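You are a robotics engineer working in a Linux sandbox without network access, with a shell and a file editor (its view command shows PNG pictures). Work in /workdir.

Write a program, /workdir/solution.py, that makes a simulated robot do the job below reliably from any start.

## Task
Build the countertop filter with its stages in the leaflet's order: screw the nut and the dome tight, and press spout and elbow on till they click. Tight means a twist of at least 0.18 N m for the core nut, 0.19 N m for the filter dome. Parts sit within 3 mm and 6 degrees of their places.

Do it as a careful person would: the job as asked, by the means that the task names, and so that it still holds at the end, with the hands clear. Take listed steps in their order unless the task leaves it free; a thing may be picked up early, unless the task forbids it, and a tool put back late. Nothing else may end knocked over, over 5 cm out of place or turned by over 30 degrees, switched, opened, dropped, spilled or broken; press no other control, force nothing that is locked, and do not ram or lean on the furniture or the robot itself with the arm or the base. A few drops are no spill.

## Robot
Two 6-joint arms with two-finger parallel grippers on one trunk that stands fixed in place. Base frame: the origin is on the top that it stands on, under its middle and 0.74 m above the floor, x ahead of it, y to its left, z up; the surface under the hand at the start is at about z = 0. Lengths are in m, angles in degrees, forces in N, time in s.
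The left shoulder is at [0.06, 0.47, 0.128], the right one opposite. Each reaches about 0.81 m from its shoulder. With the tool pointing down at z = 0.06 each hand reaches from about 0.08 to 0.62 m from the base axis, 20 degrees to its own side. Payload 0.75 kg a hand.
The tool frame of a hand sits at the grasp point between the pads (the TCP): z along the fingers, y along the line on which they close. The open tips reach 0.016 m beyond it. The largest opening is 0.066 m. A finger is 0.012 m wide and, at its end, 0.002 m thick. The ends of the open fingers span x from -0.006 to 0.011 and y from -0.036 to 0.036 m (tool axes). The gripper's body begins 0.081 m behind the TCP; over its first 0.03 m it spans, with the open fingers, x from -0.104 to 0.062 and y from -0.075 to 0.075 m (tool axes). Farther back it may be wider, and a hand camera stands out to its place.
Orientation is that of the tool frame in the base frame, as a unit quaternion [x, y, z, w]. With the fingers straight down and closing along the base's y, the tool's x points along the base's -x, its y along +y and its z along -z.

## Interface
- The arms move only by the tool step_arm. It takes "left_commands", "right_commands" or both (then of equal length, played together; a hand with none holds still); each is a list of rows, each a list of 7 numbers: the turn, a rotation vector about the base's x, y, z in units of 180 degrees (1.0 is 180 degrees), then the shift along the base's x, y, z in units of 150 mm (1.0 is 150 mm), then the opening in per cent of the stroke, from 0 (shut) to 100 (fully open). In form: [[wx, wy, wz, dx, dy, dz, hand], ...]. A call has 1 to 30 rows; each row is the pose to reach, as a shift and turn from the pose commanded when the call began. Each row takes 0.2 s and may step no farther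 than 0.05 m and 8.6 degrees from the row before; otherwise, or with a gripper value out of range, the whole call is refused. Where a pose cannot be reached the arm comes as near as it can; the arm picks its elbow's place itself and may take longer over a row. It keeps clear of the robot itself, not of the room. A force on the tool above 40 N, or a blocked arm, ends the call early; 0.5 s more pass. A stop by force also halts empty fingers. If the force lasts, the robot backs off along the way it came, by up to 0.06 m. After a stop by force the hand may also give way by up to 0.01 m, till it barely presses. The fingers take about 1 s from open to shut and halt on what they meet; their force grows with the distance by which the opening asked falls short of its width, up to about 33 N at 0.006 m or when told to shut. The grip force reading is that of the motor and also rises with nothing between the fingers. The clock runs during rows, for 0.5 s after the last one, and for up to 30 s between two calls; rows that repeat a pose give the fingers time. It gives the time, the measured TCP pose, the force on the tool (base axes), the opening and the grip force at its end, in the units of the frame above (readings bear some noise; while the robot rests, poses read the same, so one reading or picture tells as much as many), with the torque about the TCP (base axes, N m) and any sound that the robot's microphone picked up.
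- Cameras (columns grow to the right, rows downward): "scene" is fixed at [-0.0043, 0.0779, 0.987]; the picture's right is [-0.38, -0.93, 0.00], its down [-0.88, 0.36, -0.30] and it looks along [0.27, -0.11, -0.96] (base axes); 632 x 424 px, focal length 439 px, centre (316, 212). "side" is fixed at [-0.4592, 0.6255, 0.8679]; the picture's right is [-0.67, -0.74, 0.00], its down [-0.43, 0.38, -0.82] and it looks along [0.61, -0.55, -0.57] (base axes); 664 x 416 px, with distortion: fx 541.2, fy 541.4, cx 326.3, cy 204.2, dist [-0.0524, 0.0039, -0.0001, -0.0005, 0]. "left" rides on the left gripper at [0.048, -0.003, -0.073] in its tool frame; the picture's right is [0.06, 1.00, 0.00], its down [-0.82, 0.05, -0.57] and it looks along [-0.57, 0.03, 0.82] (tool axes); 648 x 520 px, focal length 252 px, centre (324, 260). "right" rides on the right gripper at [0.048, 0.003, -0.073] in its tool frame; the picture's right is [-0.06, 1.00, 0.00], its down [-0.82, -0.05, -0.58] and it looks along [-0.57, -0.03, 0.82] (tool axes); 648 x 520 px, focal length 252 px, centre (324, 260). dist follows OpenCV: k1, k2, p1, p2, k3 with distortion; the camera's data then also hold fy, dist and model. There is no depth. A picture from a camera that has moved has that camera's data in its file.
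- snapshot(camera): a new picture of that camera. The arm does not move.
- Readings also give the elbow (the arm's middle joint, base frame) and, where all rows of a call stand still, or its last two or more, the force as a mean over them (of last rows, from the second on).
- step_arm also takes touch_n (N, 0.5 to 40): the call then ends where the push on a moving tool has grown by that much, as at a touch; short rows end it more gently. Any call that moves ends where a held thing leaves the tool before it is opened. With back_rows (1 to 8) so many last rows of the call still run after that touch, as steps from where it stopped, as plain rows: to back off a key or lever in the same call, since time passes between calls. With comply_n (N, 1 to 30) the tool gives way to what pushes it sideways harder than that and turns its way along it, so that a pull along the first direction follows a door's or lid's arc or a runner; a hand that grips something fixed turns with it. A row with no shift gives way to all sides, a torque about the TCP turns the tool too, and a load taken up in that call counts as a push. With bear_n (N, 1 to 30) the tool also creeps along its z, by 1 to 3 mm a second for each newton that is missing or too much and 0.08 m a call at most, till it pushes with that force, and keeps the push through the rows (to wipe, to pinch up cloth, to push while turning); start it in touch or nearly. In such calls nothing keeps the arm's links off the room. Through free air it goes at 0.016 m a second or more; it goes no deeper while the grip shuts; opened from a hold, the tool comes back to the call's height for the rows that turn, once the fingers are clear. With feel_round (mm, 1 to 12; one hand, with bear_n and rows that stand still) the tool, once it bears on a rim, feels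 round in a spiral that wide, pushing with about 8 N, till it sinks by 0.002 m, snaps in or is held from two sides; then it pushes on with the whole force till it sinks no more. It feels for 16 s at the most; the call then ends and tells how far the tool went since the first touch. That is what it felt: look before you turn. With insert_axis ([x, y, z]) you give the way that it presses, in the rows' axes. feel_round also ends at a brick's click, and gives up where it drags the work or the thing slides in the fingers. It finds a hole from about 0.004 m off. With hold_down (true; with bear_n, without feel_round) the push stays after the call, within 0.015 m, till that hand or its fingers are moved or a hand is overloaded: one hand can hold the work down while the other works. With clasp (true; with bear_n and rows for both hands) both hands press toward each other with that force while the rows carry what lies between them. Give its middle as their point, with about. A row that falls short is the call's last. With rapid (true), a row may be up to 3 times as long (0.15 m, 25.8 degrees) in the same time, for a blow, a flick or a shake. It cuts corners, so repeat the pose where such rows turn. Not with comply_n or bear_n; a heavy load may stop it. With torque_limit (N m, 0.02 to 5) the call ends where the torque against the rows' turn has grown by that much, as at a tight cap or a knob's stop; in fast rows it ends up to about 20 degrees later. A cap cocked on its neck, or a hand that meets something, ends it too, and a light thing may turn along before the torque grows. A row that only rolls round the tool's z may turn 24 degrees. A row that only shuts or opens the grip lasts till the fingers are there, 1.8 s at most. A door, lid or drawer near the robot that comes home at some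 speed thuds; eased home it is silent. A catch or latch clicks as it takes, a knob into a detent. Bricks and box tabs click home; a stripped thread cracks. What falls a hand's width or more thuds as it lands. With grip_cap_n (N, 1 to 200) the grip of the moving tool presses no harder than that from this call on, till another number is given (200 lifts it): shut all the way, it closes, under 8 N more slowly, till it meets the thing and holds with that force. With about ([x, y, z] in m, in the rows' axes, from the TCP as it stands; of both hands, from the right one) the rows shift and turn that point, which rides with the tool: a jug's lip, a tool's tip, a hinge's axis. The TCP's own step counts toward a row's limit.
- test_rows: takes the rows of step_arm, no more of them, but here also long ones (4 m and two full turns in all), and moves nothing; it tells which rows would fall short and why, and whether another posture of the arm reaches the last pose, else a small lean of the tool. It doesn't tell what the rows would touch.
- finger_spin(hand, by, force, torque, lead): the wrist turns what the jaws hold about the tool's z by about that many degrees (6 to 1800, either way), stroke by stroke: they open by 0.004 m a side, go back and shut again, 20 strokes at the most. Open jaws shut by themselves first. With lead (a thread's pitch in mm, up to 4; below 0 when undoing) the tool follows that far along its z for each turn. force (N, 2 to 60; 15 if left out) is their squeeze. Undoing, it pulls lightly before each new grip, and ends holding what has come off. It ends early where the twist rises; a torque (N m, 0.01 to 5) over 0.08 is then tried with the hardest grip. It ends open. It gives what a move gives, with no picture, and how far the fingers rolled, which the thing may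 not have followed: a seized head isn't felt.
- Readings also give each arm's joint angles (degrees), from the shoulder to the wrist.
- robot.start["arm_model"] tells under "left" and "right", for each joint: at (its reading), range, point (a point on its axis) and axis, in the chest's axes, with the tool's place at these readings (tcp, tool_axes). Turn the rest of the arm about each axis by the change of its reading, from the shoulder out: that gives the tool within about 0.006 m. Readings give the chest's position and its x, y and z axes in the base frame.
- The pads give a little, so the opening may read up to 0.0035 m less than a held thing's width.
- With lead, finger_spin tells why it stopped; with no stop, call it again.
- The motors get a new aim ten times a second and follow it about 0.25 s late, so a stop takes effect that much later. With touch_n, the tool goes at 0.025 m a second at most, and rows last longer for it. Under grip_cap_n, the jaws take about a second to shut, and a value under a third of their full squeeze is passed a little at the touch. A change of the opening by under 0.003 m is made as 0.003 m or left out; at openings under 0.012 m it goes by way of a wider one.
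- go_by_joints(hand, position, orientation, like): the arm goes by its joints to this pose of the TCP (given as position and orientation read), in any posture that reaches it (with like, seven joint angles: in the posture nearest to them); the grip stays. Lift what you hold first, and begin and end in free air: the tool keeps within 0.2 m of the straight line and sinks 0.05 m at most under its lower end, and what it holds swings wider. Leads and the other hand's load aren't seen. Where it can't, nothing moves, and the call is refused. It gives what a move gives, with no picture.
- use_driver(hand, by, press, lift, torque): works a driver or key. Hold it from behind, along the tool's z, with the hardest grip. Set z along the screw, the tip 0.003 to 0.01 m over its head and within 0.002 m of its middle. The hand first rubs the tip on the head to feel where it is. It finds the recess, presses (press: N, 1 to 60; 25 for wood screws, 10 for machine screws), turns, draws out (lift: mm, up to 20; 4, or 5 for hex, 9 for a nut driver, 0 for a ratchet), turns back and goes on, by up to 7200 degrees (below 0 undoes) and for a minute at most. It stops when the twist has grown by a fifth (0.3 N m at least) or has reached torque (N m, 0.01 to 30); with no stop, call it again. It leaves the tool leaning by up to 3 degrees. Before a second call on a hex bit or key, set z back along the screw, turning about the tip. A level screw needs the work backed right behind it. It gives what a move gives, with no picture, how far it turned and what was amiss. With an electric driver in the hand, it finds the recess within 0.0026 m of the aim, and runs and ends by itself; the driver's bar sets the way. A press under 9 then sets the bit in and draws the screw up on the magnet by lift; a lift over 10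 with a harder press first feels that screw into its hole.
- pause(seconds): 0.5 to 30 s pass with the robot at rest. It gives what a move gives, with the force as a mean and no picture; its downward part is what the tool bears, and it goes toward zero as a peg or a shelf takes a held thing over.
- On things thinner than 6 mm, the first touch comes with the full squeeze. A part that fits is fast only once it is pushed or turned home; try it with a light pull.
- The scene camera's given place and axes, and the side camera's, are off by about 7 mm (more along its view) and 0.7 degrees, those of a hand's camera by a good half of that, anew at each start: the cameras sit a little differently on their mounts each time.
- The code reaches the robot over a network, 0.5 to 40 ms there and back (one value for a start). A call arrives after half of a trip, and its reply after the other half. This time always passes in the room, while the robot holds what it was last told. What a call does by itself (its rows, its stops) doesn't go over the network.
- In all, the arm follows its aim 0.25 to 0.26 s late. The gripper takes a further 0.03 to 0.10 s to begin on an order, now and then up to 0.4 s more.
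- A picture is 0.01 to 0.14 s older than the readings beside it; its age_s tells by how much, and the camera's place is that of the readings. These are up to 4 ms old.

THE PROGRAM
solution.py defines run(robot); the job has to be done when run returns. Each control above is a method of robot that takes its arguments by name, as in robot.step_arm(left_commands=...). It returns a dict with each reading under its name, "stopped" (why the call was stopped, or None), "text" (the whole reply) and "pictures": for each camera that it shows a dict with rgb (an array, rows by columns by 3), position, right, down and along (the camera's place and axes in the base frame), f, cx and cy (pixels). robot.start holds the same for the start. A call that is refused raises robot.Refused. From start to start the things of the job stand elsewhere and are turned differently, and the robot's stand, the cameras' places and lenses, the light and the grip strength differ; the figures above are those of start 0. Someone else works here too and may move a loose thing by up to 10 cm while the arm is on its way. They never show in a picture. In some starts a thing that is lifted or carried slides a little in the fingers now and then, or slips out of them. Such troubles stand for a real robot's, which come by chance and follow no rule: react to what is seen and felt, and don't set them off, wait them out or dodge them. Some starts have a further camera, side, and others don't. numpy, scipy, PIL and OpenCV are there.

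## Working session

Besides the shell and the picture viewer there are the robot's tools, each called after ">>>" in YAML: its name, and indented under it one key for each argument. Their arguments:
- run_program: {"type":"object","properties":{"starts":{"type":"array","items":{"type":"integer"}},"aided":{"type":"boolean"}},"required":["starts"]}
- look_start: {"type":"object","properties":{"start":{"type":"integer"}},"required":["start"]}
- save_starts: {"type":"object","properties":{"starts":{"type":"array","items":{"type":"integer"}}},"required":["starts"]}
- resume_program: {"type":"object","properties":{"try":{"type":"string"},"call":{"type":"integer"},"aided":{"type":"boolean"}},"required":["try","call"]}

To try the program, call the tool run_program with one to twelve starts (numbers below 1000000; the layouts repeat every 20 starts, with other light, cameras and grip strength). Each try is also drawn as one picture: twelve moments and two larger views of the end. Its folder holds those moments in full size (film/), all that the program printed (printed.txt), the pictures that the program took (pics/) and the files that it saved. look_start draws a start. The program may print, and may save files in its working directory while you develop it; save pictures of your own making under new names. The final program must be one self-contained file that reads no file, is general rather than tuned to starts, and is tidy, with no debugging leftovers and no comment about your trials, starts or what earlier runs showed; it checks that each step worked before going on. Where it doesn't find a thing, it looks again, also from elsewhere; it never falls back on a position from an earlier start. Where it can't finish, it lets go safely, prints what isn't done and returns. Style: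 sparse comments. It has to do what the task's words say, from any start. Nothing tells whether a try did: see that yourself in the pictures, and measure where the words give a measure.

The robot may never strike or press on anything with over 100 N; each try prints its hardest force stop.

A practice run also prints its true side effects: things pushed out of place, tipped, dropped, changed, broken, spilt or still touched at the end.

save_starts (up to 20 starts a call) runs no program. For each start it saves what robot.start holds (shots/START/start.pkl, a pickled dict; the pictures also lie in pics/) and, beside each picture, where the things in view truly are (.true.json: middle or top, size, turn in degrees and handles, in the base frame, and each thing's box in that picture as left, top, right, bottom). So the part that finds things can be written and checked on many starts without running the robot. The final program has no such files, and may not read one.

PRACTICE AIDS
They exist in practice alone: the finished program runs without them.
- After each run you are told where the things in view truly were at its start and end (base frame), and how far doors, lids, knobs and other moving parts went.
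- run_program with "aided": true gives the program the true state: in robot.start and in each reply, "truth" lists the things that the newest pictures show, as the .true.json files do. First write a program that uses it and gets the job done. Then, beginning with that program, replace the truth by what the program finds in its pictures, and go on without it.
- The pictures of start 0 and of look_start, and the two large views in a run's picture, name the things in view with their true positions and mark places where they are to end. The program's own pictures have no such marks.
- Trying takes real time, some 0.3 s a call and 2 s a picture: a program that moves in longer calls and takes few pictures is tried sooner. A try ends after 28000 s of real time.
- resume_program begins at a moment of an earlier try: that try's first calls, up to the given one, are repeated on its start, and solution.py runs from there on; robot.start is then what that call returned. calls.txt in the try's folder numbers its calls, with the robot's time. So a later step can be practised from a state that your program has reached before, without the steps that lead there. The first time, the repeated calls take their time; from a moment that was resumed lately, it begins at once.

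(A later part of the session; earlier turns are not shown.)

```bash
cd /workdir; cat src/4_* src/5_* src/6_*
```

```text
FULL_OPENING = 0.066
CAMERA = np.array([0.0478, 0, -0.0727])

# A wall may stand this close beside the right arm, whose elbow swings back towards it.
WALL = -0.585

# Corners of a finger as its camera sees them: both sides of the tip, the inner and the outer root.
FINGER = np.array([[0.0087, 0.0004, 0.017], [-0.0011, 0.0, 0.0157], [-0.0229, 0.006, -0.0438], [0.0162, 0.0186, -0.0219]])


def finger_corners(opening):
    return [(FINGER + opening / 2 * Y) * [1, side, 1] for side in (1, -1)]


def fingers_shape(opening):
    shape = Shape()
    for a, b, c, d in finger_corners(opening):
        for start, end, count, low, high in ((a, b, 6, 0.2, 0.8), (b, c, 20, 0.05, 0.95), (d, a, 16, 0.25, 0.95)):
            shape.edge(start + np.linspace(low, high, count)[:, None] * (end - start), unit(end - start))
    return shape


def block(low, high, step=0.012):
    axes = [np.linspace(a, b, int((b - a) / step) + 2) for a, b in zip(low, high)]
    points = np.stack(np.meshgrid(*axes), -1).reshape(-1, 3)
    return points[((points == low) | (points == high)).any(1)]


HAND_BODY = np.concatenate([
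    block((-0.025, -0.075, -0.095), (0.025, 0.075, -0.07)),
    block((-0.035, -0.04, -0.24), (0.035, 0.04, -0.095), 0.02),
    block((-0.11, -0.027, -0.145), (-0.035, 0.027, -0.096)),
    block((0.04, -0.02, -0.105), (0.068, 0.02, -0.066))])


def hand_points(opening):
    """Points on the hand's surface in the tool frame, for keeping clear of things."""
    tip = np.array([[-0.003, 0, 0.016], [0.008, 0, 0.016], [-0.003, 0.002, 0.016], [0.008, 0.002, 0.016]])
    root = np.array([[-0.025, 0.004, -0.045], [0.025, 0.004, -0.045], [-0.022, 0.022, -0.045], [0.022, 0.022, -0.045]])
    finger = np.concatenate([*np.linspace(tip, root, 7), root - 0.015 * Z]) + opening / 2 * Y
    finger = np.r_[finger, (finger[::2] + finger[1::2])[6:] / 2]
    return np.r_[HAND_BODY, finger, finger * [1, -1, 1]]


class Arm:
    """One arm. Its poses are true ones: the readings, corrected by what its camera has shown."""

    JOINTS = [0, 1, 3, 4, 5, 6]
    SLACK = np.array([0.3, 0.65, 0.3, 0.1, 0.05, 0.15])
    STIFFNESS = np.array([4, 4, 4.5, 1.7, 1.7, 1.0])
    SAG = np.array([0, 7.5, 5, 0, 0, 0])

    def __init__(self, robot, side):
        self.robot, self.side = robot, side
        start = robot.start
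        model, chest = start['arm_model'][side], np.array(start['chest position'])
        self.at, self.limits, self.points, axes = (
            np.array(model[key])[self.JOINTS] for key in ('at', 'range', 'point', 'axis'))
        self.points, self.axes = self.points + chest, unit(axes)
        self.shoulder = self.points[1]
        self.home = frame(model['tcp'] + chest, Rotation.from_matrix(np.transpose(model['tool_axes'])).as_matrix())
        self.zero, self.offset, self.origin = np.zeros(6), np.zeros(3), np.zeros(3)
        self.calibrated = False
        self.lead, self.strain, self.push, self.clicked = np.zeros(6), np.zeros(6), 0.0, False
        self.opening, self.axis = FULL_OPENING, -Z
        self.read(start)
        hand = np.sign(self.shoulder[1])
        self.given_mount = upright(CAMERA - 0.0029 * hand * Y, 176.6 * hand) @ turned(Y, 35.1) @ turned(Z, -90)
        self.mount = self.given_mount

    def chain(self, joints):
        """The tool's pose as it would be read, and a point and the direction of each joint's axis."""
        turns = rotation(self.axes * np.radians(joints - self.at)[..., None])
        links = frame(self.points - (turns @ self.points[..., None])[..., 0], turns)
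        frames = np.stack(list(itertools.accumulate(np.moveaxis(links, -3, 0), np.matmul)), -3)
        points = transform(frames, self.points[:, None])[..., 0, :]
        return frames[..., -1, :, :] @ self.home, points, rotate(frames, self.axes[:, None])[..., 0, :]

    def unchain(self, pose, joints):
        joints = joints + np.zeros(pose.shape[:-2] + (6,))
        for _ in range(20):
            reached, points, axes = self.chain(joints)
            error = gap(reached, pose)
            if np.abs(error).max() < 1e-5:
                break
            slopes = np.concatenate([axes, np.cross(axes, reached[..., None, :3, 3] - points)], -1)
            step = np.linalg.solve(slopes @ np.swapaxes(slopes, -1, -2) + 1e-6 * np.eye(6), slopes @ error[..., None])
            step = np.degrees(step[..., 0])
            joints = joints + step / np.maximum(1, np.abs(step).max(-1, keepdims=True) / 25)
        return joints, np.abs(error).max(-1) < 1e-4

    def tool_at(self, joints):
        return frame(self.origin) @ self.chain(joints + self.zero)[0] @ frame(self.offset)

    @property
    def tool(self):
        return self.tool_at(self.joints)

    def solve(self, tool, seed=None):
        """Joint angles for tool poses, and the degrees left to the nearest limit (below 0: out of reach)."""
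        if seed is None:
            swing = heading(tool[..., :3, 3] - 0.2 * tool[..., :3, 2] - self.shoulder)
            swing = swing - heading(self.points[4] - self.shoulder)
            roll = heading(tool[..., :3, 1]) - heading(self.home[:3, 1]) - swing
            seed = np.zeros(swing.shape + (6,)) + [0, 10, 80, 0, 70, 0]
            for joint, turn in ((0, swing), (5, roll)):
                seed[..., joint] = wrap(self.at[joint] + turn * np.sign(self.axes[joint, 2]))
        joints, found = self.unchain(frame(-self.origin) @ tool @ frame(-self.offset), seed + self.zero)
        joints = wrap(joints - self.zero)
        room = np.minimum(joints - self.limits[:, 0], self.limits[:, 1] - joints).min(-1)
        wall = 400 * (self.chain(joints)[1][..., 2, 1] - WALL - 0.055)
        return joints, np.where(found, np.min([room, wall, joints[..., 4] - 8], axis=0), -90)

    def read(self, reply):
        side = self.side
        self.reply = reply
        self.reading = frame(reply[side + '_position'], Rotation.from_quat(reply[side + '_orientation']).as_matrix())
        self.joints = self.unchain(self.reading, np.array(reply[side + '_joint angles'])[self.JOINTS])[0]
        self.force, self.width = np.array(reply[side + '_force']), reply[side + '_opening']
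        return self.listen(reply)

    def listen(self, reply):
        heard = [line for line in reply['text'].splitlines() if line.startswith('heard')]
        self.clicked |= any('snap' in line or 'click' in line for line in heard)
        return reply

    def ask(self, control, **arguments):
        try:
            return self.read(control(**arguments))
        except self.robot.Refused as refusal:
            raise Trouble(f'a move was refused: {refusal}')

    def call(self, rows, **options):
        commands = np.c_[rows[:, :3] / np.pi, rows[:, 3:] / 0.15, np.full(len(rows), 100 * self.opening / FULL_OPENING)]
        reply = self.ask(self.robot.step_arm, **{self.side + '_commands': commands.tolist()}, **options)
        self.axis = rotation(rows[-1, :3]) @ self.axis
        if 'now the measured one' in reply['text']:
            self.axis, self.lead, self.strain, self.push = self.reading[:3, 2], self.SAG * self.give(self.joints), np.zeros(6), 0.0
        return reply

    def give(self, joints):
        """Degrees that the joints give for each newton with which the tool pushes down."""
        pose, points, axes = self.chain(joints)
        return -np.cross(axes, pose[..., None, :3, 3] - points)[..., 2] / self.STIFFNESS

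    def aim(self, joints):
        """The pose that has to be commanded for these joint angles, as the arm sags under its weight."""
        return self.chain(joints - self.SAG * self.give(joints))[0]

    def follow(self, path, push=None, rest=1, **options):
        """Moves through these joint angles, leading each joint by its friction. Returns why it stopped, if so.

        With push, the joints are also led by what they give under that force, and how far they
        are held back tells the force with which the tool then pushes down.
        """
        for part in np.array_split(path, 1 + (len(path) - 1) // 29):
            before, held, lead, commands = self.joints, self.joints, self.lead, []
            for joints, share in zip(part, np.linspace(0, 1, len(part) + 1)[1:]):
                way = np.sign(joints - held) * (np.abs(joints - held) > np.where((joints - held) * lead > 0, 0.02, 0.1))
                lead = np.where(way != 0, way * np.maximum(way * lead, self.SLACK), lead)
                held = np.where(way != 0, joints, held)
                commands.append(held + lead + (1 - share) * self.strain + share * (push or 0) * self.give(held))
            origin = self.aim(before + self.lead + self.strain)
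            reply = self.call(gap(origin, self.aim(np.array(commands + commands[-1:] * rest))), **options)
            if stopped := reply['stopped'] or next((key for key in reply if 'out of reach' in key), None):
                self.strain, self.push = np.zeros(6), 0.0
                return stopped
            self.lead, give = np.clip(lead, -self.SLACK, self.SLACK), self.give(self.joints)
            self.strain = commands[-1] - self.lead - self.joints
            self.push = (self.strain * self.STIFFNESS) @ give / ((give * self.STIFFNESS) @ give)
            self.felt = self.push  #D
            if push is None or self.push < 2.5:
                stuck = np.abs(self.joints - before) < 0.08
                self.lead = self.lead + stuck * np.clip(self.strain, -self.SLACK, self.SLACK)
                self.strain, self.push = np.zeros(6), 0.0
        return None

    def straight(self, tool, step=0.02, **options):
        change = gap(self.tool, tool)
        count = 2 + int(max(np.linalg.norm(change[3:]) / step, np.linalg.norm(change[:3]) / 0.08,
                            abs(self.push - (options.get('push') or 0)) / 4))
        path, room = self.solve(nudge(self.tool, np.linspace(0, change, count + 1)[1:]), self.joints)
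        if room.min() < -3:
            raise Trouble(f'the {self.side} arm cannot reach that far')
        return self.follow(path, **options)

    def swing_path(self, start, goal):
        probes = self.tool_at(np.linspace(start, goal, 9))
        change = np.linalg.norm(gap(probes[:-1], probes[1:]).reshape(-1, 2, 3), axis=2).max(0) * 8
        return np.linspace(start, goal, 2 + int(max(change[0] / 0.115, change[1] / 0.032)))[1:]

    def settle(self, tool, aside=0.0008, height=0.003, turn=0.6):
        """Corrects what is out of tolerance and leaves the rest, as each reversal of a joint stirs up new errors."""
        for tries in range(6):
            error = gap(self.tool, tool)
            wrong = [np.degrees(np.linalg.norm(error[:3])) > turn, np.linalg.norm(error[3:5]) > aside, abs(error[5]) > height]
            if not any(wrong):
                break
            self.move(nudge(self.tool, error * np.repeat(wrong, (3, 2, 1))), 0.012, rest=0)
        log('   settle', tries, 1000 * gap(self.tool, tool)[3:], np.degrees(gap(self.tool, tool)[:3]))  #D

    def move(self, tool, step=0.02, **options):
        if stopped := self.straight(tool, step, **options):
            raise Trouble(f'the {self.side} arm was stopped: {stopped}')

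    def lower(self, tool, most, step=0.008, near=0.003):
        """Lowers the tool straight down to a pose, or till it is held up near it, and returns the height left.

        Where it is held up sooner, it pushes harder step by step, with up to so many newtons.
        """
        before, stride, stalls, clicked = np.inf, 0, 0, self.clicked
        for _ in range(60):
            left = self.tool[2, 3] - tool[2, 3]
            stalls = stalls + 1 if before - left < 0.4 * stride else 0
            log('   lower', 1000 * left, 'push %.1f' % getattr(self, 'felt', 0), 1000 * gap(self.tool, tool)[3:5], np.degrees(gap(self.tool, tool)[:3]), self.force, 1000 * self.width)  #D
            if left < 0.0008 or self.clicked > clicked or stalls and (left < near or self.push > most - 1.5):
                break
            give = self.give(self.joints)
            stride, push = min(step, left, max(34 - self.push, 2) * np.radians((give * self.STIFFNESS) @ give) / 2), self.push
            if stalls > (push == 0):
                stride, push = min(left, 0.0015), push + 4
            before = left
            if self.straight(raised(tool, left - stride), max(stride / 2.5, 0.002), push=min(push, most), rest=0):
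                return self.tool[2, 3] - tool[2, 3]
        return left

    def ease(self):
        """Takes the push off what the tool bears on."""
        self.move(self.tool, push=0, rest=0)

    def relax(self):
        """Takes the lead off the joints, so that they don't creep on while the hand rolls."""
        change = gap(self.aim(self.joints + self.lead + self.strain), self.aim(self.joints))
        self.lead, self.strain, self.push = np.zeros(6), np.zeros(6), 0.0
        self.call(np.outer([0.5, 1], change))

    def grip(self, opening, force=200):
        self.opening = opening
        self.call(np.zeros((1, 6)), grip_cap_n=force)

    def roll(self, to, step=23, **options):
        """Turns the last joint alone to this angle. Returns why it stopped, if so."""
        by = to - self.joints[5]
        turns = np.radians(np.linspace(0, by, 2 + int(abs(by) / step))[1:])
        return self.call(np.outer(turns, np.r_[self.axis, ORIGIN]), **options)['stopped']

    def look(self):
        view = View(self.listen(self.robot.snapshot(camera=self.side))['pictures'][self.side])
        self.joints = self.unchain(view.place @ inverse(self.given_mount), self.joints)[0]
        view.joints, view.place = self.joints, self.mount
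        view.bare = view.free.copy()
        for corners in finger_corners(self.width):
            side = np.sign(corners[3, 1]) * Y
            view.cover(np.r_[corners, corners[2:] + 0.03 * side - 0.02 * Z, corners[2:] - 0.03 * Z])
        view.place = self.tool @ self.mount
        return view

    def find_mount(self):
        """Measures where the camera sits on the hand, from the open fingers."""
        view = self.look()
        view.place, view.free = np.eye(4), view.bare
        guess, shape = inverse(self.given_mount), fingers_shape(self.width)
        fit = refine(view, shape, guess, spread(0.3, (3, 4, 7)), 6000)
        note('mount', view, fit, 1000 * gap(self.given_mount, inverse(fit.pose))[3:])  #D
        if fit.quality > 0.8:
            self.mount = inverse(fit.pose)
        return fit.quality > 0.8

    def calibrate(self, sightings, place):
        """Finds the joints' zero errors from sightings of the filter base at this place; returns the base's pose."""
        joints = np.array([view.joints for view, _ in sightings])
        seen = np.array([inverse(view.place) @ fit.pose for view, fit in sightings])
        weights = np.array([np.linalg.inv(np.linalg.cholesky(
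            4 * np.linalg.inv(fit.information) + np.diag(spread(0.12, 0.4) ** 2))) for _, fit in sightings])
        prior = np.array([0.5, 0.8, 0.8, 2, 2, 2.5, 0.0015, 0.0015, 0.0015, 0.02, 0.02])

        def misfit(x):
            self.zero, self.offset, self.origin = np.split(np.r_[x[:-1] * prior, 0], (6, 9))
            errors = gap(self.tool_at(joints) @ self.mount @ seen, upright(place, x[-1]))
            return np.r_[(weights @ errors[..., None]).ravel(), x[:-1]]

        x = least_squares(misfit, np.r_[0 * prior, heading(sightings[0][1].pose[:, 0])], loss='soft_l1').x
        misfits = np.linalg.norm(misfit(x)[:-len(prior)].reshape(-1, 6), axis=1)
        log('calibrated', self.side, self.zero, 1000 * self.offset, 1000 * self.origin, x[-1], 'misfit', misfits)  #D
        return upright(place, x[-1]), misfits


class Part:
    """A part of the filter, in a frame at the middle of its underside.

    seat: its place on the base. bulk: cylinders that enclose it. width: between the fingers.
    grasps: tool poses in its frame, by lean and yaw. entry: the top of what it goes over.
    rests: the height at which it lies on the tray. top: what shows of it once it is on.
    pitch: that of its thread. turning: the hand's height on it for screwing.
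    """

    def __init__(self, name, shape, seat, bulk, width, grasps, entry=STUD_TOP, rests=0.004, squeeze=20,
                 top=None, pitch=0.0, turning=0.0):
        self.name, self.shape, self.seat, self.bulk, self.width = name, shape, frame(seat), bulk, width
        self.grasps, self.penalty = grasps, np.zeros(grasps.shape[:-2])
        self.entry, self.rests, self.squeeze = entry, rests, squeeze
        self.top, self.pitch, self.turning = top or shape, pitch, turning
        self.round, self.level = not seat[:2].any(), seat[2]
        self.points = np.concatenate([centre + radius * spokes(unit(b - a), 8) for a, b, radius in bulk
                                      for centre in np.linspace(a, b, 2 + int(np.linalg.norm(b - a) / 0.02))])
        self.height = self.points[:, 2].max()

    def allow(self, grasps, penalty):
        """Adds grasps for when the best ones are out of reach."""
        self.grasps, self.penalty = np.r_[self.grasps, grasps], np.r_[self.penalty, np.full(grasps.shape[:-2], penalty)]
        return self


# In the tool frame: the middle of the pads, and the fingers' lowest corner when the hand leans.
PAD, TIP = np.array([0.0025, 0, 0.009]), np.array([0.008, 0, 0.016])
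ALL_ROUND = np.arange(0, 360, 10.0)


def grasps(hold, leans, yaws=ALL_ROUND, pad=PAD):
    return pointing(hold, np.array(yaws, float), np.array(leans, float)[:, None]) @ frame(-pad)


def disc(name, shape, radius, height, level, hold, leans, other_leans, pad=PAD, **more):
    part = Part(name, shape, level * Z, [(ORIGIN, height * Z, radius)], 2 * radius,
                grasps(hold * Z, leans, pad=pad), **more)
    return part.allow(grasps(hold * Z, other_leans, pad=pad), 2.0)


SEAL = disc('core seal', washer_shape('red', 0.01885, 0.004), 0.01885, 0.004, BOSS_TOP, 0.005, [38], [48],
            rests=0.012, squeeze=200)
STAGES = [disc(f'{name} stage', stage_shape(colour), 0.022, 0.02, BOSS_TOP + 0.004 + 0.02 * k, 0.013, [35], [20, 50])
          for k, (name, colour) in enumerate([('sediment', 'white'), ('alloy', 'gold'), ('carbon', 'black'),
                                              ('mineral', 'pink'), ('stone', 'green')])]
PLATE = disc('pressure plate', washer_shape('grey', 0.0208, 0.008), 0.0208, 0.008, BOSS_TOP + 0.104,
             0.0085, [0, 10], [25, 40], rests=0.012)
NUT = disc('core nut', nut_shape(), 0.0142, 0.014, BOSS_TOP + 0.112, 0.0105, [0], [20, 35], pad=PAD * Z,
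           pitch=0.00125, turning=0.021)
DOME = disc('filter dome', dome_shape(), 0.029, 0.163, SLAB_TOP, 0.152, [15, 20, 25, 30, 35], [5, 45],
            top=cap_shape(), pitch=0.003, turning=0.16)


def spout_grasps(tools, gap_wanted):
    """Those that keep the hand clear of the hook, and the hook out of the camera's view of the sleeve."""
    tools, hook = tools.reshape(-1, 4, 4), tube_shape().solids[1:]
    hand = transform(tools, np.r_[hand_points(0.012), hand_points(0.03)])
    sight = np.linspace(transform(tools, CAMERA), 0.02 * Z, 40, axis=1)
    return tools[(distance(hand, hook) > gap_wanted) & (distance(sight, hook) > 0.004)]


# The spout's tube slips in the fingers when pushed hard, unless their tips bear on the sleeve.
BY_FOOT = spout_grasps(grasps(0.0365 * Z, [35, 40, 45, 50, 60], pad=TIP), 0.01)
SPOUT = Part('spout', tube_shape().add(sleeve_shape(), np.eye(4)), OUTLET + COLLAR_TOP * Z,
             [(ORIGIN, 0.034 * Z, 0.01), *tube_shape().solids], 0.0094, BY_FOOT, NIPPLE_TOP, squeeze=200)
SPOUT.allow(spout_grasps(grasps(0.08 * Z, [40, 50]), 0.004), 2.0)
SPOUT.allow(grasps(0.108 * Z, range(-10, 41, 10), [-90])[:, 0], 5.0)

# Held by its branch, the elbow can be reached in more ways, but it tips when pushed hard.
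BRANCH = 0.0232 * Z
BY_SLEEVE = grasps(BRANCH - 0.002 * X, [-50, -40, -35, -30, 40, 45, 50, 60], [0, 180]).reshape(-1, 4, 4)
BY_BRANCH = np.array([frame(BRANCH - 0.02 * X) @ turned(X, roll) @ grasps(ORIGIN, range(-40, 41, 10), [0, 180])
                      for roll in range(-45, 46, 15)]).reshape(-1, 4, 4)
ELBOW = Part('inlet elbow', elbow_shape(), INLET + COLLAR_TOP * Z,
             [(ORIGIN, 0.034 * Z, 0.01), (BRANCH, BRANCH - 0.028 * X, 0.01)], 0.0196, BY_SLEEVE, NIPPLE_TOP, squeeze=200)
ELBOW.allow(BY_BRANCH, 1.5)
ON_TOP = grasps(0.034 * Z, [15, 20, 25, 35], pad=TIP)
PARTS = [SEAL, *STAGES, PLATE, NUT, DOME, SPOUT, ELBOW]

BASE, SOCKET = base_shape(), socket_shape()
SOCKETED = tube_shape().add(SOCKET, np.eye(4))
BASE_BULK = [(x * X, x * X + SLAB_TOP * Z, 0.06) for x in (-0.035, 0, 0.035)] + [
    (ORIGIN, BOSS_TOP * Z, 0.025), (ORIGIN, STUD_TOP * Z, 0.006),
    (OUTLET, OUTLET + NIPPLE_TOP * Z, 0.008), (INLET, INLET + NIPPLE_TOP * Z, 0.008)]
TRUNK = [(ORIGIN, 0.05 * Z, 0.05), (ORIGIN, Z, 0.03)]
PEDESTAL = [(ORIGIN, 0.2 * Z, 0.115)]


BACK_OFF = 0.045


def levelled(pose):
    return upright(pose[:3, 3], heading(pose[:, 0]))


def mask(view, solids):
    for a, b, radius in solids:
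        view.cover(np.concatenate([end + radius * spokes(unit(b - a), 16) for end in (a, b)]))


class Bench:
    """What is where on the table, and how the arms get about among it.

    places: the loose parts' poses. mounted: those of the parts on the base, in its frame.
    built: the parts that are finished. grasp: the held part's pose in the tool frame.
    """

    def __init__(self, robot):
        self.robot = robot
        self.arms = {side: Arm(robot, side) for side in ('left', 'right')}
        self.base, self.places, self.mounted, self.built = None, {}, {}, []
        self.held, self.grasp, self.firm, self.taken_from = None, None, False, None
        self.fixtures = TRUNK + [solid for arm in self.arms.values()
                                 for solid in placed(PEDESTAL, frame(arm.shoulder * FLAT))]
        self.far, self.shunned = None, []

    def where(self, part):
        return self.base @ self.mounted[part] if part in self.mounted else self.places[part]

    def obstacles(self, without=None):
        solids = list(self.fixtures)
        if self.base is not None:
            solids += placed(BASE_BULK, self.base)
        for part in (*self.places, *self.mounted):
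            if part is not without:
                solids += placed(part.bulk, self.where(part))
        return solids

    def clearance(self, tools, points, without=None):
        """How far points on the hand keep from things, the table, the wall and the leaflet that leans behind."""
        points = transform(tools, points)
        height = points[..., 2]
        behind = np.maximum((self.far or 0.45) + 0.4 * height - points[..., 0], height - 0.28)
        room = np.min([behind, height, points[..., 1] - WALL], axis=0)
        return np.minimum(distance(points, self.obstacles(without)), room.min(-1))

    def forearm_room(self, arm, joints):
        elbow, wrist = np.moveaxis(arm.chain(joints)[1][..., [2, 4], :], -2, 0)
        standing = self.obstacles()[len(self.fixtures):]
        return distance(np.linspace(elbow, wrist, 12, axis=-2), standing) - 0.055

    def cost(self, arm, tools, opening=FULL_OPENING, without=None, lift=0.0):
        """How awkward tool poses are; with lift, also coming down to them from so high and backing off again."""
        joints, room = arm.solve(tools)
        poses = [tools]
        if lift:
            poses += [raised(tools, lift), tools @ frame(-min(BACK_OFF, lift) * Z)]
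            room = np.min([room] + [arm.solve(pose, joints)[1] for pose in poses[1:]], axis=0)
        cost = np.abs(joints[..., 3]) / 60 + np.abs(joints[..., 5]) / 200 + np.maximum(25 - room, 0) / 10
        for pose in self.shunned:
            apart = np.linalg.norm(gap(tools, pose).reshape(*cost.shape, 2, 3), axis=-1)
            cost += 3 * (apart < (0.35, 0.08)).all(-1)
        cost[(room < 2) | (self.forearm_room(arm, joints) < 0.005)] = np.inf
        for pose, wanted in zip(poses, (0.012, 0.025, 0.02)) if (room >= 2).any() else ():
            clear = self.clearance(pose[room >= 2], hand_points(opening), without)
            cost[room >= 2] += 100 * np.maximum(wanted - clear, 0) + 1000 * np.maximum(-clear, 0)
        return cost

    def ways(self, arm, tool):
        """Paths that rise, swing over and go down to a pose."""
        start = arm.tool
        low, high = sorted((start[2, 3], tool[2, 3]))
        levels = low + np.arange(0, 0.28, 0.03)
        if self.held:
            levels = levels[np.argsort(abs(levels - high))]
        for level, slant in itertools.product(levels, (0, 1)):
            legs = []
            for end, seed in ((start, arm.joints), (tool, None)):
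                rise = max(level - end[2, 3], 0) * (Z - slant * end[:3, 2] * FLAT / max(-end[2, 2], 0.5))
                legs.append(arm.solve(frame(np.linspace(ORIGIN, rise, 2 + int(np.linalg.norm(rise) / 0.03))) @ end, seed))
            (up, room_up), (down, room_down) = legs
            if min(room_up.min(), room_down.min()) > min(room_up[0], 0) - 0.5:
                path = np.r_[up[1:], arm.swing_path(up[-1], down[-1]), down[-2::-1]]
                yield path[np.r_[np.abs(np.diff(path, axis=0)).max(1) > 1e-3, True]]

    def detour(self, arm, tool, margin, most):
        """A path round things, found by growing a tree of random moves from either end."""
        def free(a, b):
            return margin(np.linspace(a, b, 2 * len(arm.swing_path(a, b)) + 2)[1:], most) > 0

        random, trees = np.random.default_rng(len(self.shunned)), ([[arm.joints]], [[arm.solve(tool)[0]]])
        for k in range(500 if most > 0.02 else 2000):
            own, other = trees[k % 2], trees[1 - k % 2]
            branch = own[int(len(own) * random.random() ** 0.5)]
            change = random.normal(size=6) * spread(14, 60) * random.uniform(0.2, 1)
            joints, room = arm.solve(nudge(arm.tool_at(branch[-1]), change), branch[-1])
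            if room > 1 and joints[2] > min(branch[-1][2], 20) and free(branch[-1], joints):
                own.append(branch + [joints])
                nearest = other[random.integers(len(other))]
                if free(joints, nearest[-1]):
                    corners = (own[-1] + nearest[::-1])[::-1 if k % 2 else 1]
                    break
        else:
            return None
        path, here = [], 0
        while here < len(corners) - 1:
            there = next(k for k in range(len(corners) - 1, here, -1) if k == here + 1 or free(corners[here], corners[k]))
            path += [*arm.swing_path(corners[here], corners[there]), corners[there]]
            here = there

    def travel(self, arm, tool):
        """Goes to a pose by a way that keeps the arm and what it holds clear of things."""
        points = hand_points(max(arm.width, arm.opening))
        if self.held:
            points = np.r_[points, transform(self.grasp, self.held.points)]
        ends = np.array([arm.tool, tool])
        at_ends = self.clearance(ends, points)

        def margin(path, most=0.025):
            tools = arm.tool_at(path)
            away = np.linalg.norm(tools[:, None, :3, 3] - ends[:, :3, 3], axis=2)
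            wanted = np.minimum(most, (at_ends - 0.004 + 0.15 * away).min(1))
            return min((self.clearance(tools, points) - wanted).min(), self.forearm_room(arm, path).min())

        path = next((path for path in self.ways(arm, tool) if margin(path) > 0), None)
        for most in (0.025, 0.012):
            if path is None:
                log('   detour', most)  #D
                path = self.detour(arm, tool, margin, most)
        log('travel', arm.side, 1000 * tool[:3, 3], 'margin %.1f' % (1000 * margin(path) if path is not None else -99), 1000 * at_ends, None if path is None else len(path))  #D
        if stopped := 'no clear way' if path is None else arm.follow(path):
            self.shunned.append(tool)
            raise Trouble(f'the {arm.side} arm did not get there: {stopped}')

    def park(self, arm):
        tool = pointing(arm.shoulder + [0.14, -0.01 * np.sign(arm.shoulder[1]), 0.16], 0, 0)
        if np.linalg.norm(gap(arm.tool, tool)[3:]) > 0.03:
            self.travel(arm, tool)

    def look_at(self, arm, target, side, lean, reach, roll=0):
        """Takes a picture with the target in its free part, from about so many degrees to the side."""
        aside, steeper = np.mgrid[-60:61:15, 0:31:10].reshape(2, -1)
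        tools = pointing(ORIGIN, heading(target - arm.shoulder) + side + aside, lean - steeper) @ turned(Z, roll)
        sight = arm.mount[:3, 3] + reach * rotate(arm.mount, unit(np.array([0, -0.42, 1])))
        tools = frame(target - rotate(tools, sight)) @ tools
        cost = self.cost(arm, tools) + np.abs(aside) / 30 + steeper / 15
        if cost.min() > 10:
            raise Trouble(f'the {arm.side} arm finds no place to look from')
        self.travel(arm, tools[cost.argmin()])
        return arm.look()
```

```bash
cd /workdir; cat src/7_* src/8_*
```

```text
def squared(grasp):
    """A tube lies true between the pads, however it was taken."""
    axis = grasp[:3, 2]
    grasp = frame(PAD, rotation(np.cross(axis, unit(axis * (X + Z))))) @ frame(-PAD) @ grasp
    return frame(-grasp[1, 3] * Y) @ grasp


class Scene(Bench):
    """Finds things in the pictures."""

    def assembly(self):
        shape = Shape().add(BASE, np.eye(4))
        for part in self.built:
            shape.add(part.shape, part.seat)
        return shape

    def survey(self):
        """Finds the base and the loose parts with the scene camera."""
        for arm in self.arms.values():
            self.park(arm)
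        view = View(self.robot.snapshot(camera='scene')['pictures']['scene'])
        low, high = np.array([0.08, -0.55]), np.array([0.55, 0.55])
        if self.base is None:
            guesses = [pose for _, pose in scan(view, BASE, low, high, 0, ALL_ROUND, 0.005, 1)]
        else:
            centre, yaws = self.base[:2, 3], heading(self.base[:, 0]) + np.arange(-60, 61, 10)
            guesses = [self.base] + [pose for shape in (BASE, self.assembly())
                                     for _, pose in scan(view, shape, centre - 0.13, centre + 0.13, 0, yaws, 0.005, 1)]
        fits = [refine(view, self.assembly(), guess, spread((0.1, 0.1, 4), (3, 3, 0.1))) for guess in guesses]
        if not fits:
            raise Trouble('the base is not to be seen')
        self.base = levelled(max(fits, key=lambda fit: fit.quality).pose)
        log('base', 1000 * self.base[:3, 3], heading(self.base[:, 0]), [round(float(f.quality), 2) for f in fits])  #D
        mask(view, placed(BASE_BULK, self.base))
        for part in self.mounted:
            mask(view, placed(part.bulk, self.where(part)))
        for part in (DOME, *STAGES, ELBOW, SEAL, NUT, PLATE):
            if part not in self.mounted and part is not self.held:
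                yaws = [0] if part.round else np.arange(0, 360, 45)
                for score, pose in scan(view, part.shape, low, high, part.rests, yaws, 0.003, 1):
                    self.places[part] = pose
                    mask(view, placed(part.bulk, pose))
                    log(part.name, 1000 * pose[:2, 3], float(score))  #D
        self.far = self.far or max(pose[0, 3] for pose in self.places.values()) + 0.07

    def calibrate(self, arm):
        arm.opening = FULL_OPENING
        arm.find_mount()
        shape, place, sightings = self.assembly(), self.base[:3, 3], []
        for side, lean, reach, roll in ((0, 15, 0.31, 0), (0, 15, 0.29, 60), (0, 15, 0.29, -60), (45, 30, 0.26, 20),
                                        (-45, 30, 0.26, -20), (0, 45, 0.22, 0), (0, 25, 0.25, 0)):
            try:
                view = self.look_at(arm, place + 0.03 * Z, side, lean, reach, roll)
            except Trouble as trouble:
                log(trouble)  #D
                continue
            rough = spread((3, 3, 5), (20, 20, 8)) if len(sightings) < 3 else spread(1.2, 5)
            fit = refine(view, shape, self.base, rough, 4000, 3)
            note('base', view, fit)  #D
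            if fit.quality > 0.5:
                sightings.append((view, fit))
                self.base, misfits = arm.calibrate(sightings, place)
        if len(sightings) < 4 or misfits.max() > 16:
            raise Trouble(f'the {arm.side} camera does not show the base where it should be')
        arm.calibrated = True

    def see_base(self, view):
        fit = locate(view, self.assembly(), self.base, spread((0.3, 0.3, 1.5), (3, 3, 1)), spread((0.3, 0.3, 12), (8, 8, 1)))
        note('base', view, fit, 'moved', 1000 * gap(self.base, fit.pose)[3:])  #D
        if fit.quality < 0.5:
            raise Trouble('the base is not where it was')
        self.base = levelled(fit.pose)

    def see_held(self, arm, view):
        """Measures how the part sits in the fingers, and leaves it out of the picture."""
        part, place, masked = self.held, view.place, view.free
        shape = Shape(part.shape.roughness).add(part.shape, frame(-PAD) @ self.grasp)
        view.place = frame(-PAD) @ arm.mount
        if part is SPOUT:
            fit = locate(view, shape, np.eye(4), spread((0.5, 2, 1), (1.5, 0.3, 1.5)), spread((0.5, 12, 5), (4, 0.3, 4)))
        else:
            view.free = view.bare
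            fit = locate(view, shape, np.eye(4), spread(3, 2), spread(12, 5), 2)
        note('held', view, fit, 'turned', np.degrees(gap(np.eye(4), fit.pose)[:3]))  #D
        if fit.quality < 0.45:
            raise Trouble(f'the {part.name} is not to be seen in the hand')
        self.grasp = frame(PAD) @ fit.pose @ frame(-PAD) @ self.grasp
        view.place, view.free = place, masked
        mask(view, placed(part.bulk, arm.tool @ self.grasp))

    def see_seated(self, view, part):
        """Measures the base, and the part on it; returns how far that is above its seat."""
        whole = view.free.copy()
        mask(view, placed(part.bulk, self.where(part)))
        self.see_base(view)
        view.free, guess = whole, raised(self.base @ part.seat, self.mounted[part][2, 3] - part.level)
        tilt, yaw = 0.02 if part.pitch else 1.5, 0.01 if part.round else 4
        near = spread((tilt, tilt, yaw), (1.5, 1.5, 3))
        fit = locate(view, part.top, guess, near, 3 * near)
        off = gap(self.base @ part.seat, fit.pose)
        note('seated', view, fit, 'off', 1000 * off[3:], np.degrees(off[:3]))  #D
        if fit.quality < 0.5 or fit.colour < 0.12 or np.linalg.norm(off[3:5]) > 0.008:
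            raise Trouble(f'the {part.name} is not to be seen on the base')
        self.mounted[part] = inverse(self.base) @ fit.pose
        return off[5]

    def seek(self, arm, part):
        """Looks, from several sides, whether a part that has left the hand is on its seat or over it."""
        heights = np.arange(0, part.entry + 0.002 - part.level, 0.002)[:, None] * Z
        self.mounted.pop(part, None)
        for side in (0, 50, -50):
            try:
                middle = transform(self.base @ part.seat, part.height / 2 * Z)
                view = self.look_at(arm, middle, side, 25, 0.27 + part.height / 4)
                poses = frame(heights) @ part.seat
                self.mounted[part] = poses[match(view, part.top, self.base @ poses, 0.002).argmax()]
                self.see_seated(view, part)
                self.places.pop(part, None)
                return
            except Trouble as trouble:
                log('   seek:', trouble)  #D
                self.mounted.pop(part, None)

    def spot(self, view, part, reach):
        """Looks for a loose part within reach of where it was. Returns whether it is there."""
        centre, yaws = self.places[part][:2, 3], [0] if part.round else np.arange(0, 360, 15)
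        for _, pose in scan(view, part.shape, centre - reach, centre + reach, part.rests, yaws, 0.003, 2):
            fit = refine(view, part.shape, pose, spread((0.5, 0.5, 0.01 if part.round else 8), (3, 3, 2)))
            note('spot ' + part.name, view, fit)  #D
            if fit.quality > 0.5 and fit.colour > (0.1 if part is ELBOW else 0.25):
                self.places[part] = levelled(fit.pose)
                return True
        return False

    def spot_spout(self, view, centre):
        leans = frame(ORIGIN, rotation(np.radians(1.7) * np.r_[[ORIGIN], spokes(Z, 10)]))
        turns = (leans[:, None] @ turned(Z, np.arange(0, 360, 3.0))).reshape(-1, 4, 4)
        for _, pose in scan(view, SOCKET, centre - 0.16, centre + 0.16, SPOUT.rests, [0], 0.003, 3):
            foot = refine(view, SOCKET, pose, spread((0.3, 0.3, 0.01), (3, 3, 1)))
            if foot.quality > 0.6:
                poses = upright(foot.pose[:3, 3]) @ turns
                poses = poses[np.argsort(-match(view, SPOUT.shape, poses, 0.0015, 200))[:8]]
                fit = max((Fit(view, SOCKETED, pose, spread((1, 1, 3), 1), pose) for pose in poses), key=lambda f: f.quality)
                note('spot spout', view, fit)  #D
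                if fit.quality > 0.77 and fit.count > 115:
                    self.places[SPOUT] = fit.pose
                    return True
        return False

    def find_spout(self, arm):
        """The spout is too thin for the scene camera, and stands among the parts that go on last."""
        near = [pose for part, pose in self.places.items() if part in (PLATE, NUT, DOME, ELBOW, SPOUT)]
        centre = np.mean(near or [self.taken_from], axis=0)[:3, 3]
        for side, lean in ((-25, 30), (25, 30), (-50, 35), (0, 20), (50, 35)):
            if self.spot_spout(self.look_at(arm, centre + 0.06 * Z, side, lean, 0.32), centre[:2]):
                return
        raise Trouble('the spout is not to be seen')

    def inspect(self, arm, part):
        """Looks over the part and its neighbours before the hand goes down among them."""
        if part not in self.places:
            raise Trouble(f'the {part.name} is not to be seen')
        arm.opening = FULL_OPENING
        target = self.places[part][:3, 3]
        view = self.look_at(arm, target + part.height / 3 * Z, 0, 15, 0.27 + part.height / 4)
        for other, pose in list(self.places.items()):
            shown = view.free[view.index(view.project(pose[:3, 3] + other.height / 3 * Z))]
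            if other is not SPOUT and (other is part or shown and np.linalg.norm(pose[:3, 3] - target) < 0.2):
                if not (self.spot(view, other, 0.018) or self.spot(view, other, 0.13)) and other is part:
                    raise Trouble(f'the {part.name} is not where it was')


SHOULDER = 0.148


class Handling(Scene):
    """Takes parts up and brings them to the base."""

    def plan(self, arm, part):
        """The grasp that suits both the part's place and its seat."""
        holds = part.grasps
        if self.places[part][2, 3] < 0.008:
            holds = frame(np.maximum(0.0005 - transform(holds, TIP)[..., 2:], 0) * Z) @ holds
        there = self.cost(arm, self.base @ part.seat @ holds, part.width + 0.01, part, part.entry + 0.015 - part.level)
        cost = self.cost(arm, self.places[part] @ holds, part.width + 0.02, part, 0.05) + part.penalty
        cost += there.min(1, keepdims=True) if part.round else there
        log('plan', part.name, np.array(np.unravel_index(cost.argmin(), cost.shape)), part.penalty.flat[cost.argmin()], cost.min())  #D
        if cost.min() > 20:
            raise Trouble(f'there is no room to grasp the {part.name}')
        self.firm = not part.penalty.flat[cost.argmin()]
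        return holds.reshape(-1, 4, 4)[cost.argmin()]

    def pick(self, arm, part):
        self.inspect(arm, part)
        shape, sigma = SOCKETED if part is SPOUT else part.shape, spread((1, 1, 0.01 if part.round else 4), 3)
        for _ in range(4):
            guess, hold = self.places[part], self.plan(arm, part)
            arm.opening = min(part.width + 0.022, FULL_OPENING)
            hover = max(0.022, part.height + 0.008 - transform(hold, TIP)[2])
            self.travel(arm, guess @ (hold @ frame(-0.05 * Z) if part is SPOUT else raised(hold, hover)))
            view = arm.look()
            fit = locate(view, shape, guess, sigma, 3 * sigma)
            note(part.name, view, fit, 'moved', 1000 * gap(guess, fit.pose)[3:])  #D
            if fit.quality < 0.55:
                raise Trouble(f'the {part.name} is not where it was')
            self.places[part] = fit.pose if part is SPOUT else levelled(fit.pose)
            if np.linalg.norm(gap(guess, fit.pose)[3:]) < 0.006:
                break
        if part is not SPOUT:
            arm.settle(self.places[part] @ raised(hold, hover - 0.008), 0.001, 0.004)
        self.taken_from = self.places[part]
        self.close_on(arm, part, hold)
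        arm.move(raised(arm.tool, 0.045 if part is SPOUT else 0.025), 0.01, rest=0)
        if part is SPOUT:
            self.fixtures += placed(SOCKET.solids, self.taken_from)

    def close_on(self, arm, part, hold):
        goal = self.where(part) @ hold
        self.shunned.append(goal)
        if part is SPOUT:
            arm.settle(goal @ frame(-0.04 * Z), 0.0015, 0.004)
            arm.move(goal @ frame(-0.006 * Z), 0.012)
        if arm.lower(goal, 6) > 0.004:
            raise Trouble(f'the fingers are held up above the {part.name}')
        arm.settle(goal, 0.001, 0.002, 1)
        arm.grip(0, part.squeeze)
        log('gripped', 1000 * arm.width, arm.reply[arm.side + '_gripper_force'])  #D
        if not self.grips(arm, part):
            raise Trouble(f'the fingers did not close on the {part.name}')
        self.held, self.grasp = part, inverse(arm.tool) @ self.where(part)
        if part is SPOUT:
            self.grasp = squared(self.grasp)
        self.shunned.pop()
        (self.mounted if part in self.mounted else self.places).pop(part)

    def grips(self, arm, part):
        return arm.opening == 0 and -0.005 < arm.width - part.width < 0.003

    def over(self, level, yaw=0.0):
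        """The tool pose that holds the part over its seat at this height; a round one with the hand along yaw."""
        part, tool = self.held, inverse(self.grasp)
        if part.round:
            tool = turned(Z, yaw - facing(tool) - heading(self.base[:, 0])) @ tool
        return raised(self.base @ part.seat @ tool, level - part.level)

    def misplaced(self, arm):
        """How far the held part is beside its seat's axis, how high it is above the base, and how much it leans."""
        pose = inverse(self.base) @ arm.tool @ self.grasp
        return np.linalg.norm(pose[:2, 3] - self.held.seat[:2, 3]), pose[2, 3], angle(pose[:3, 2], Z)

    def see_both(self, arm):
        if not self.grips(arm, self.held):
            raise Trouble(f'the {self.held.name} has slipped out of the fingers')
        view = arm.look()
        self.see_held(arm, view)
        self.see_base(view)
        log('   misplaced', np.array(self.misplaced(arm)) * [1000, 1000, 1])  #D

    def centre(self, arm, level, yaw, within):
        for _ in range(4):
            arm.settle(self.over(level, yaw), min(within, 0.0008), 0.002)
            self.see_both(arm)
            aside, _, lean = self.misplaced(arm)
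            if aside < within and lean < 1.5:
                break

    def approach(self, arm, within):
        """Brings the held part just above what it goes over. Returns the hand's yaw there."""
        part = self.held
        tools = self.over(part.level, ALL_ROUND if part.round else 0).reshape(-1, 4, 4)
        yaw = ALL_ROUND[self.cost(arm, tools, part.width + 0.01, part, part.entry + 0.015 - part.level).argmin()]
        tool = self.over(part.entry + 0.015, yaw)
        away = rotate(tool, arm.mount[:3, 3]) if part.round else rotate(self.base, part.seat[:3, 3])
        shares = np.array([1, 0.7, 0.4, 0])
        tools = frame(np.outer(shares, (0.05 if part is DOME else 0.02) * unit(away * FLAT))) @ tool
        self.travel(arm, tools[(self.cost(arm, tools, part.width, part) - 2 * shares).argmin()])
        self.see_both(arm)
        self.centre(arm, part.entry + 0.006, yaw, within)
        checkpoint(self, part.name + ' above', yaw=yaw)  #D
        return yaw

    def thread(self, arm, level, yaw, most, hop=0.0014):
        """Lowers the held part to this height. Where it is held up, it is lifted and tried a little aside."""
        ahead = unit(rotate(arm.tool, -arm.mount[:3, 3]) * FLAT)
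        across, left = np.cross(Z, ahead), 0
        for shift in hop * np.array([ORIGIN, ahead, -ahead, across, -across]):
            goal = frame(shift) @ self.over(level, yaw)
            if left:
                arm.ease()
                arm.settle(raised(goal, left + 0.004), 0.0006, 0.002)
            if (left := arm.lower(goal, most)) < 0.004:
                self.base = frame(shift) @ self.base
                return
        raise Trouble(f'the {self.held.name} is held up above its seat')

    def release(self, arm, play=0.012):
        arm.ease()
        part, self.held = self.held, None
        self.mounted[part] = inverse(self.base) @ arm.tool @ self.grasp
        arm.grip(min(part.width + play, FULL_OPENING))

    def put_back(self, arm):
        """Sets the held part down where it came from."""
        part, tool = self.held, self.taken_from @ inverse(self.grasp)
        self.travel(arm, raised(tool, 0.04))
        arm.settle(raised(tool, 0.032))
        arm.lower(raised(tool, -0.002), 6)
        arm.ease()
        self.held, self.places[part] = None, self.taken_from
        arm.grip(min(part.width + 0.02, FULL_OPENING))
        self.back_off(arm)

    def back_off(self, arm):
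        """Draws the hand back along its fingers; at the end of its reach, less far or leaning."""
        for lean, share in itertools.product((0, -10, -20), (1, 0.8, 0.6)):
            tool = arm.tool @ turned(Y, lean) @ frame(-share * BACK_OFF * Z)
            if arm.solve(tool, arm.joints)[1] > 0:
                return arm.move(tool, 0.015)

    def come_to(self, arms, part, holds, opening):
        """Brings the best placed arm in front of a part that is on the base. Returns it and its hold."""
        holds = holds.reshape(-1, 4, 4)
        costs = [self.cost(arm, self.where(part) @ holds, opening, part, BACK_OFF) for arm in arms]
        chosen, best = np.unravel_index(np.argmin(costs + np.arange(len(arms))[:, None]), np.shape(costs))
        log('come to', part.name, arms[chosen].side, np.min(costs, 1))  #D
        if costs[chosen][best] > 20:
            raise Trouble(f'there is no room to get at the {part.name}')
        arm = self.take_turn(arms[chosen])
        arm.opening = max(opening, 0.03)
        self.travel(arm, self.where(part) @ holds[best] @ frame(-BACK_OFF * Z))
        self.see_seated(arm.look(), part)
        return arm, holds[best]

    def take_turn(self, arm):
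        """Gets the other arm out of the way, and this one ready."""
        self.park(next(other for other in self.arms.values() if other is not arm))
        if not arm.calibrated:
            self.calibrate(arm)
        return arm

    def withdraw(self):
        """Gets the hands clear after a step went wrong. A held part is lifted off the base, unless it is nearly home."""
        if self.held and not any(self.grips(arm, self.held) for arm in self.arms.values()):
            self.held = None
        for arm in self.arms.values():
            arm.ease()
            if self.held and self.grips(arm, self.held):
                aside, level, _ = self.misplaced(arm)
                if aside < 0.004 and level < self.held.level + 0.007:
                    self.release(arm, 0.02)
                    self.back_off(arm)
                elif aside < 0.03 and level < self.held.entry + 0.01:
                    arm.move(raised(arm.tool, self.held.entry + 0.015 - level), 0.01)
            elif self.clearance(arm.tool, hand_points(arm.width)) < 0.02:
                arm.grip(min(max(arm.width + 0.012, 0.03), FULL_OPENING))
                self.back_off(arm)
```

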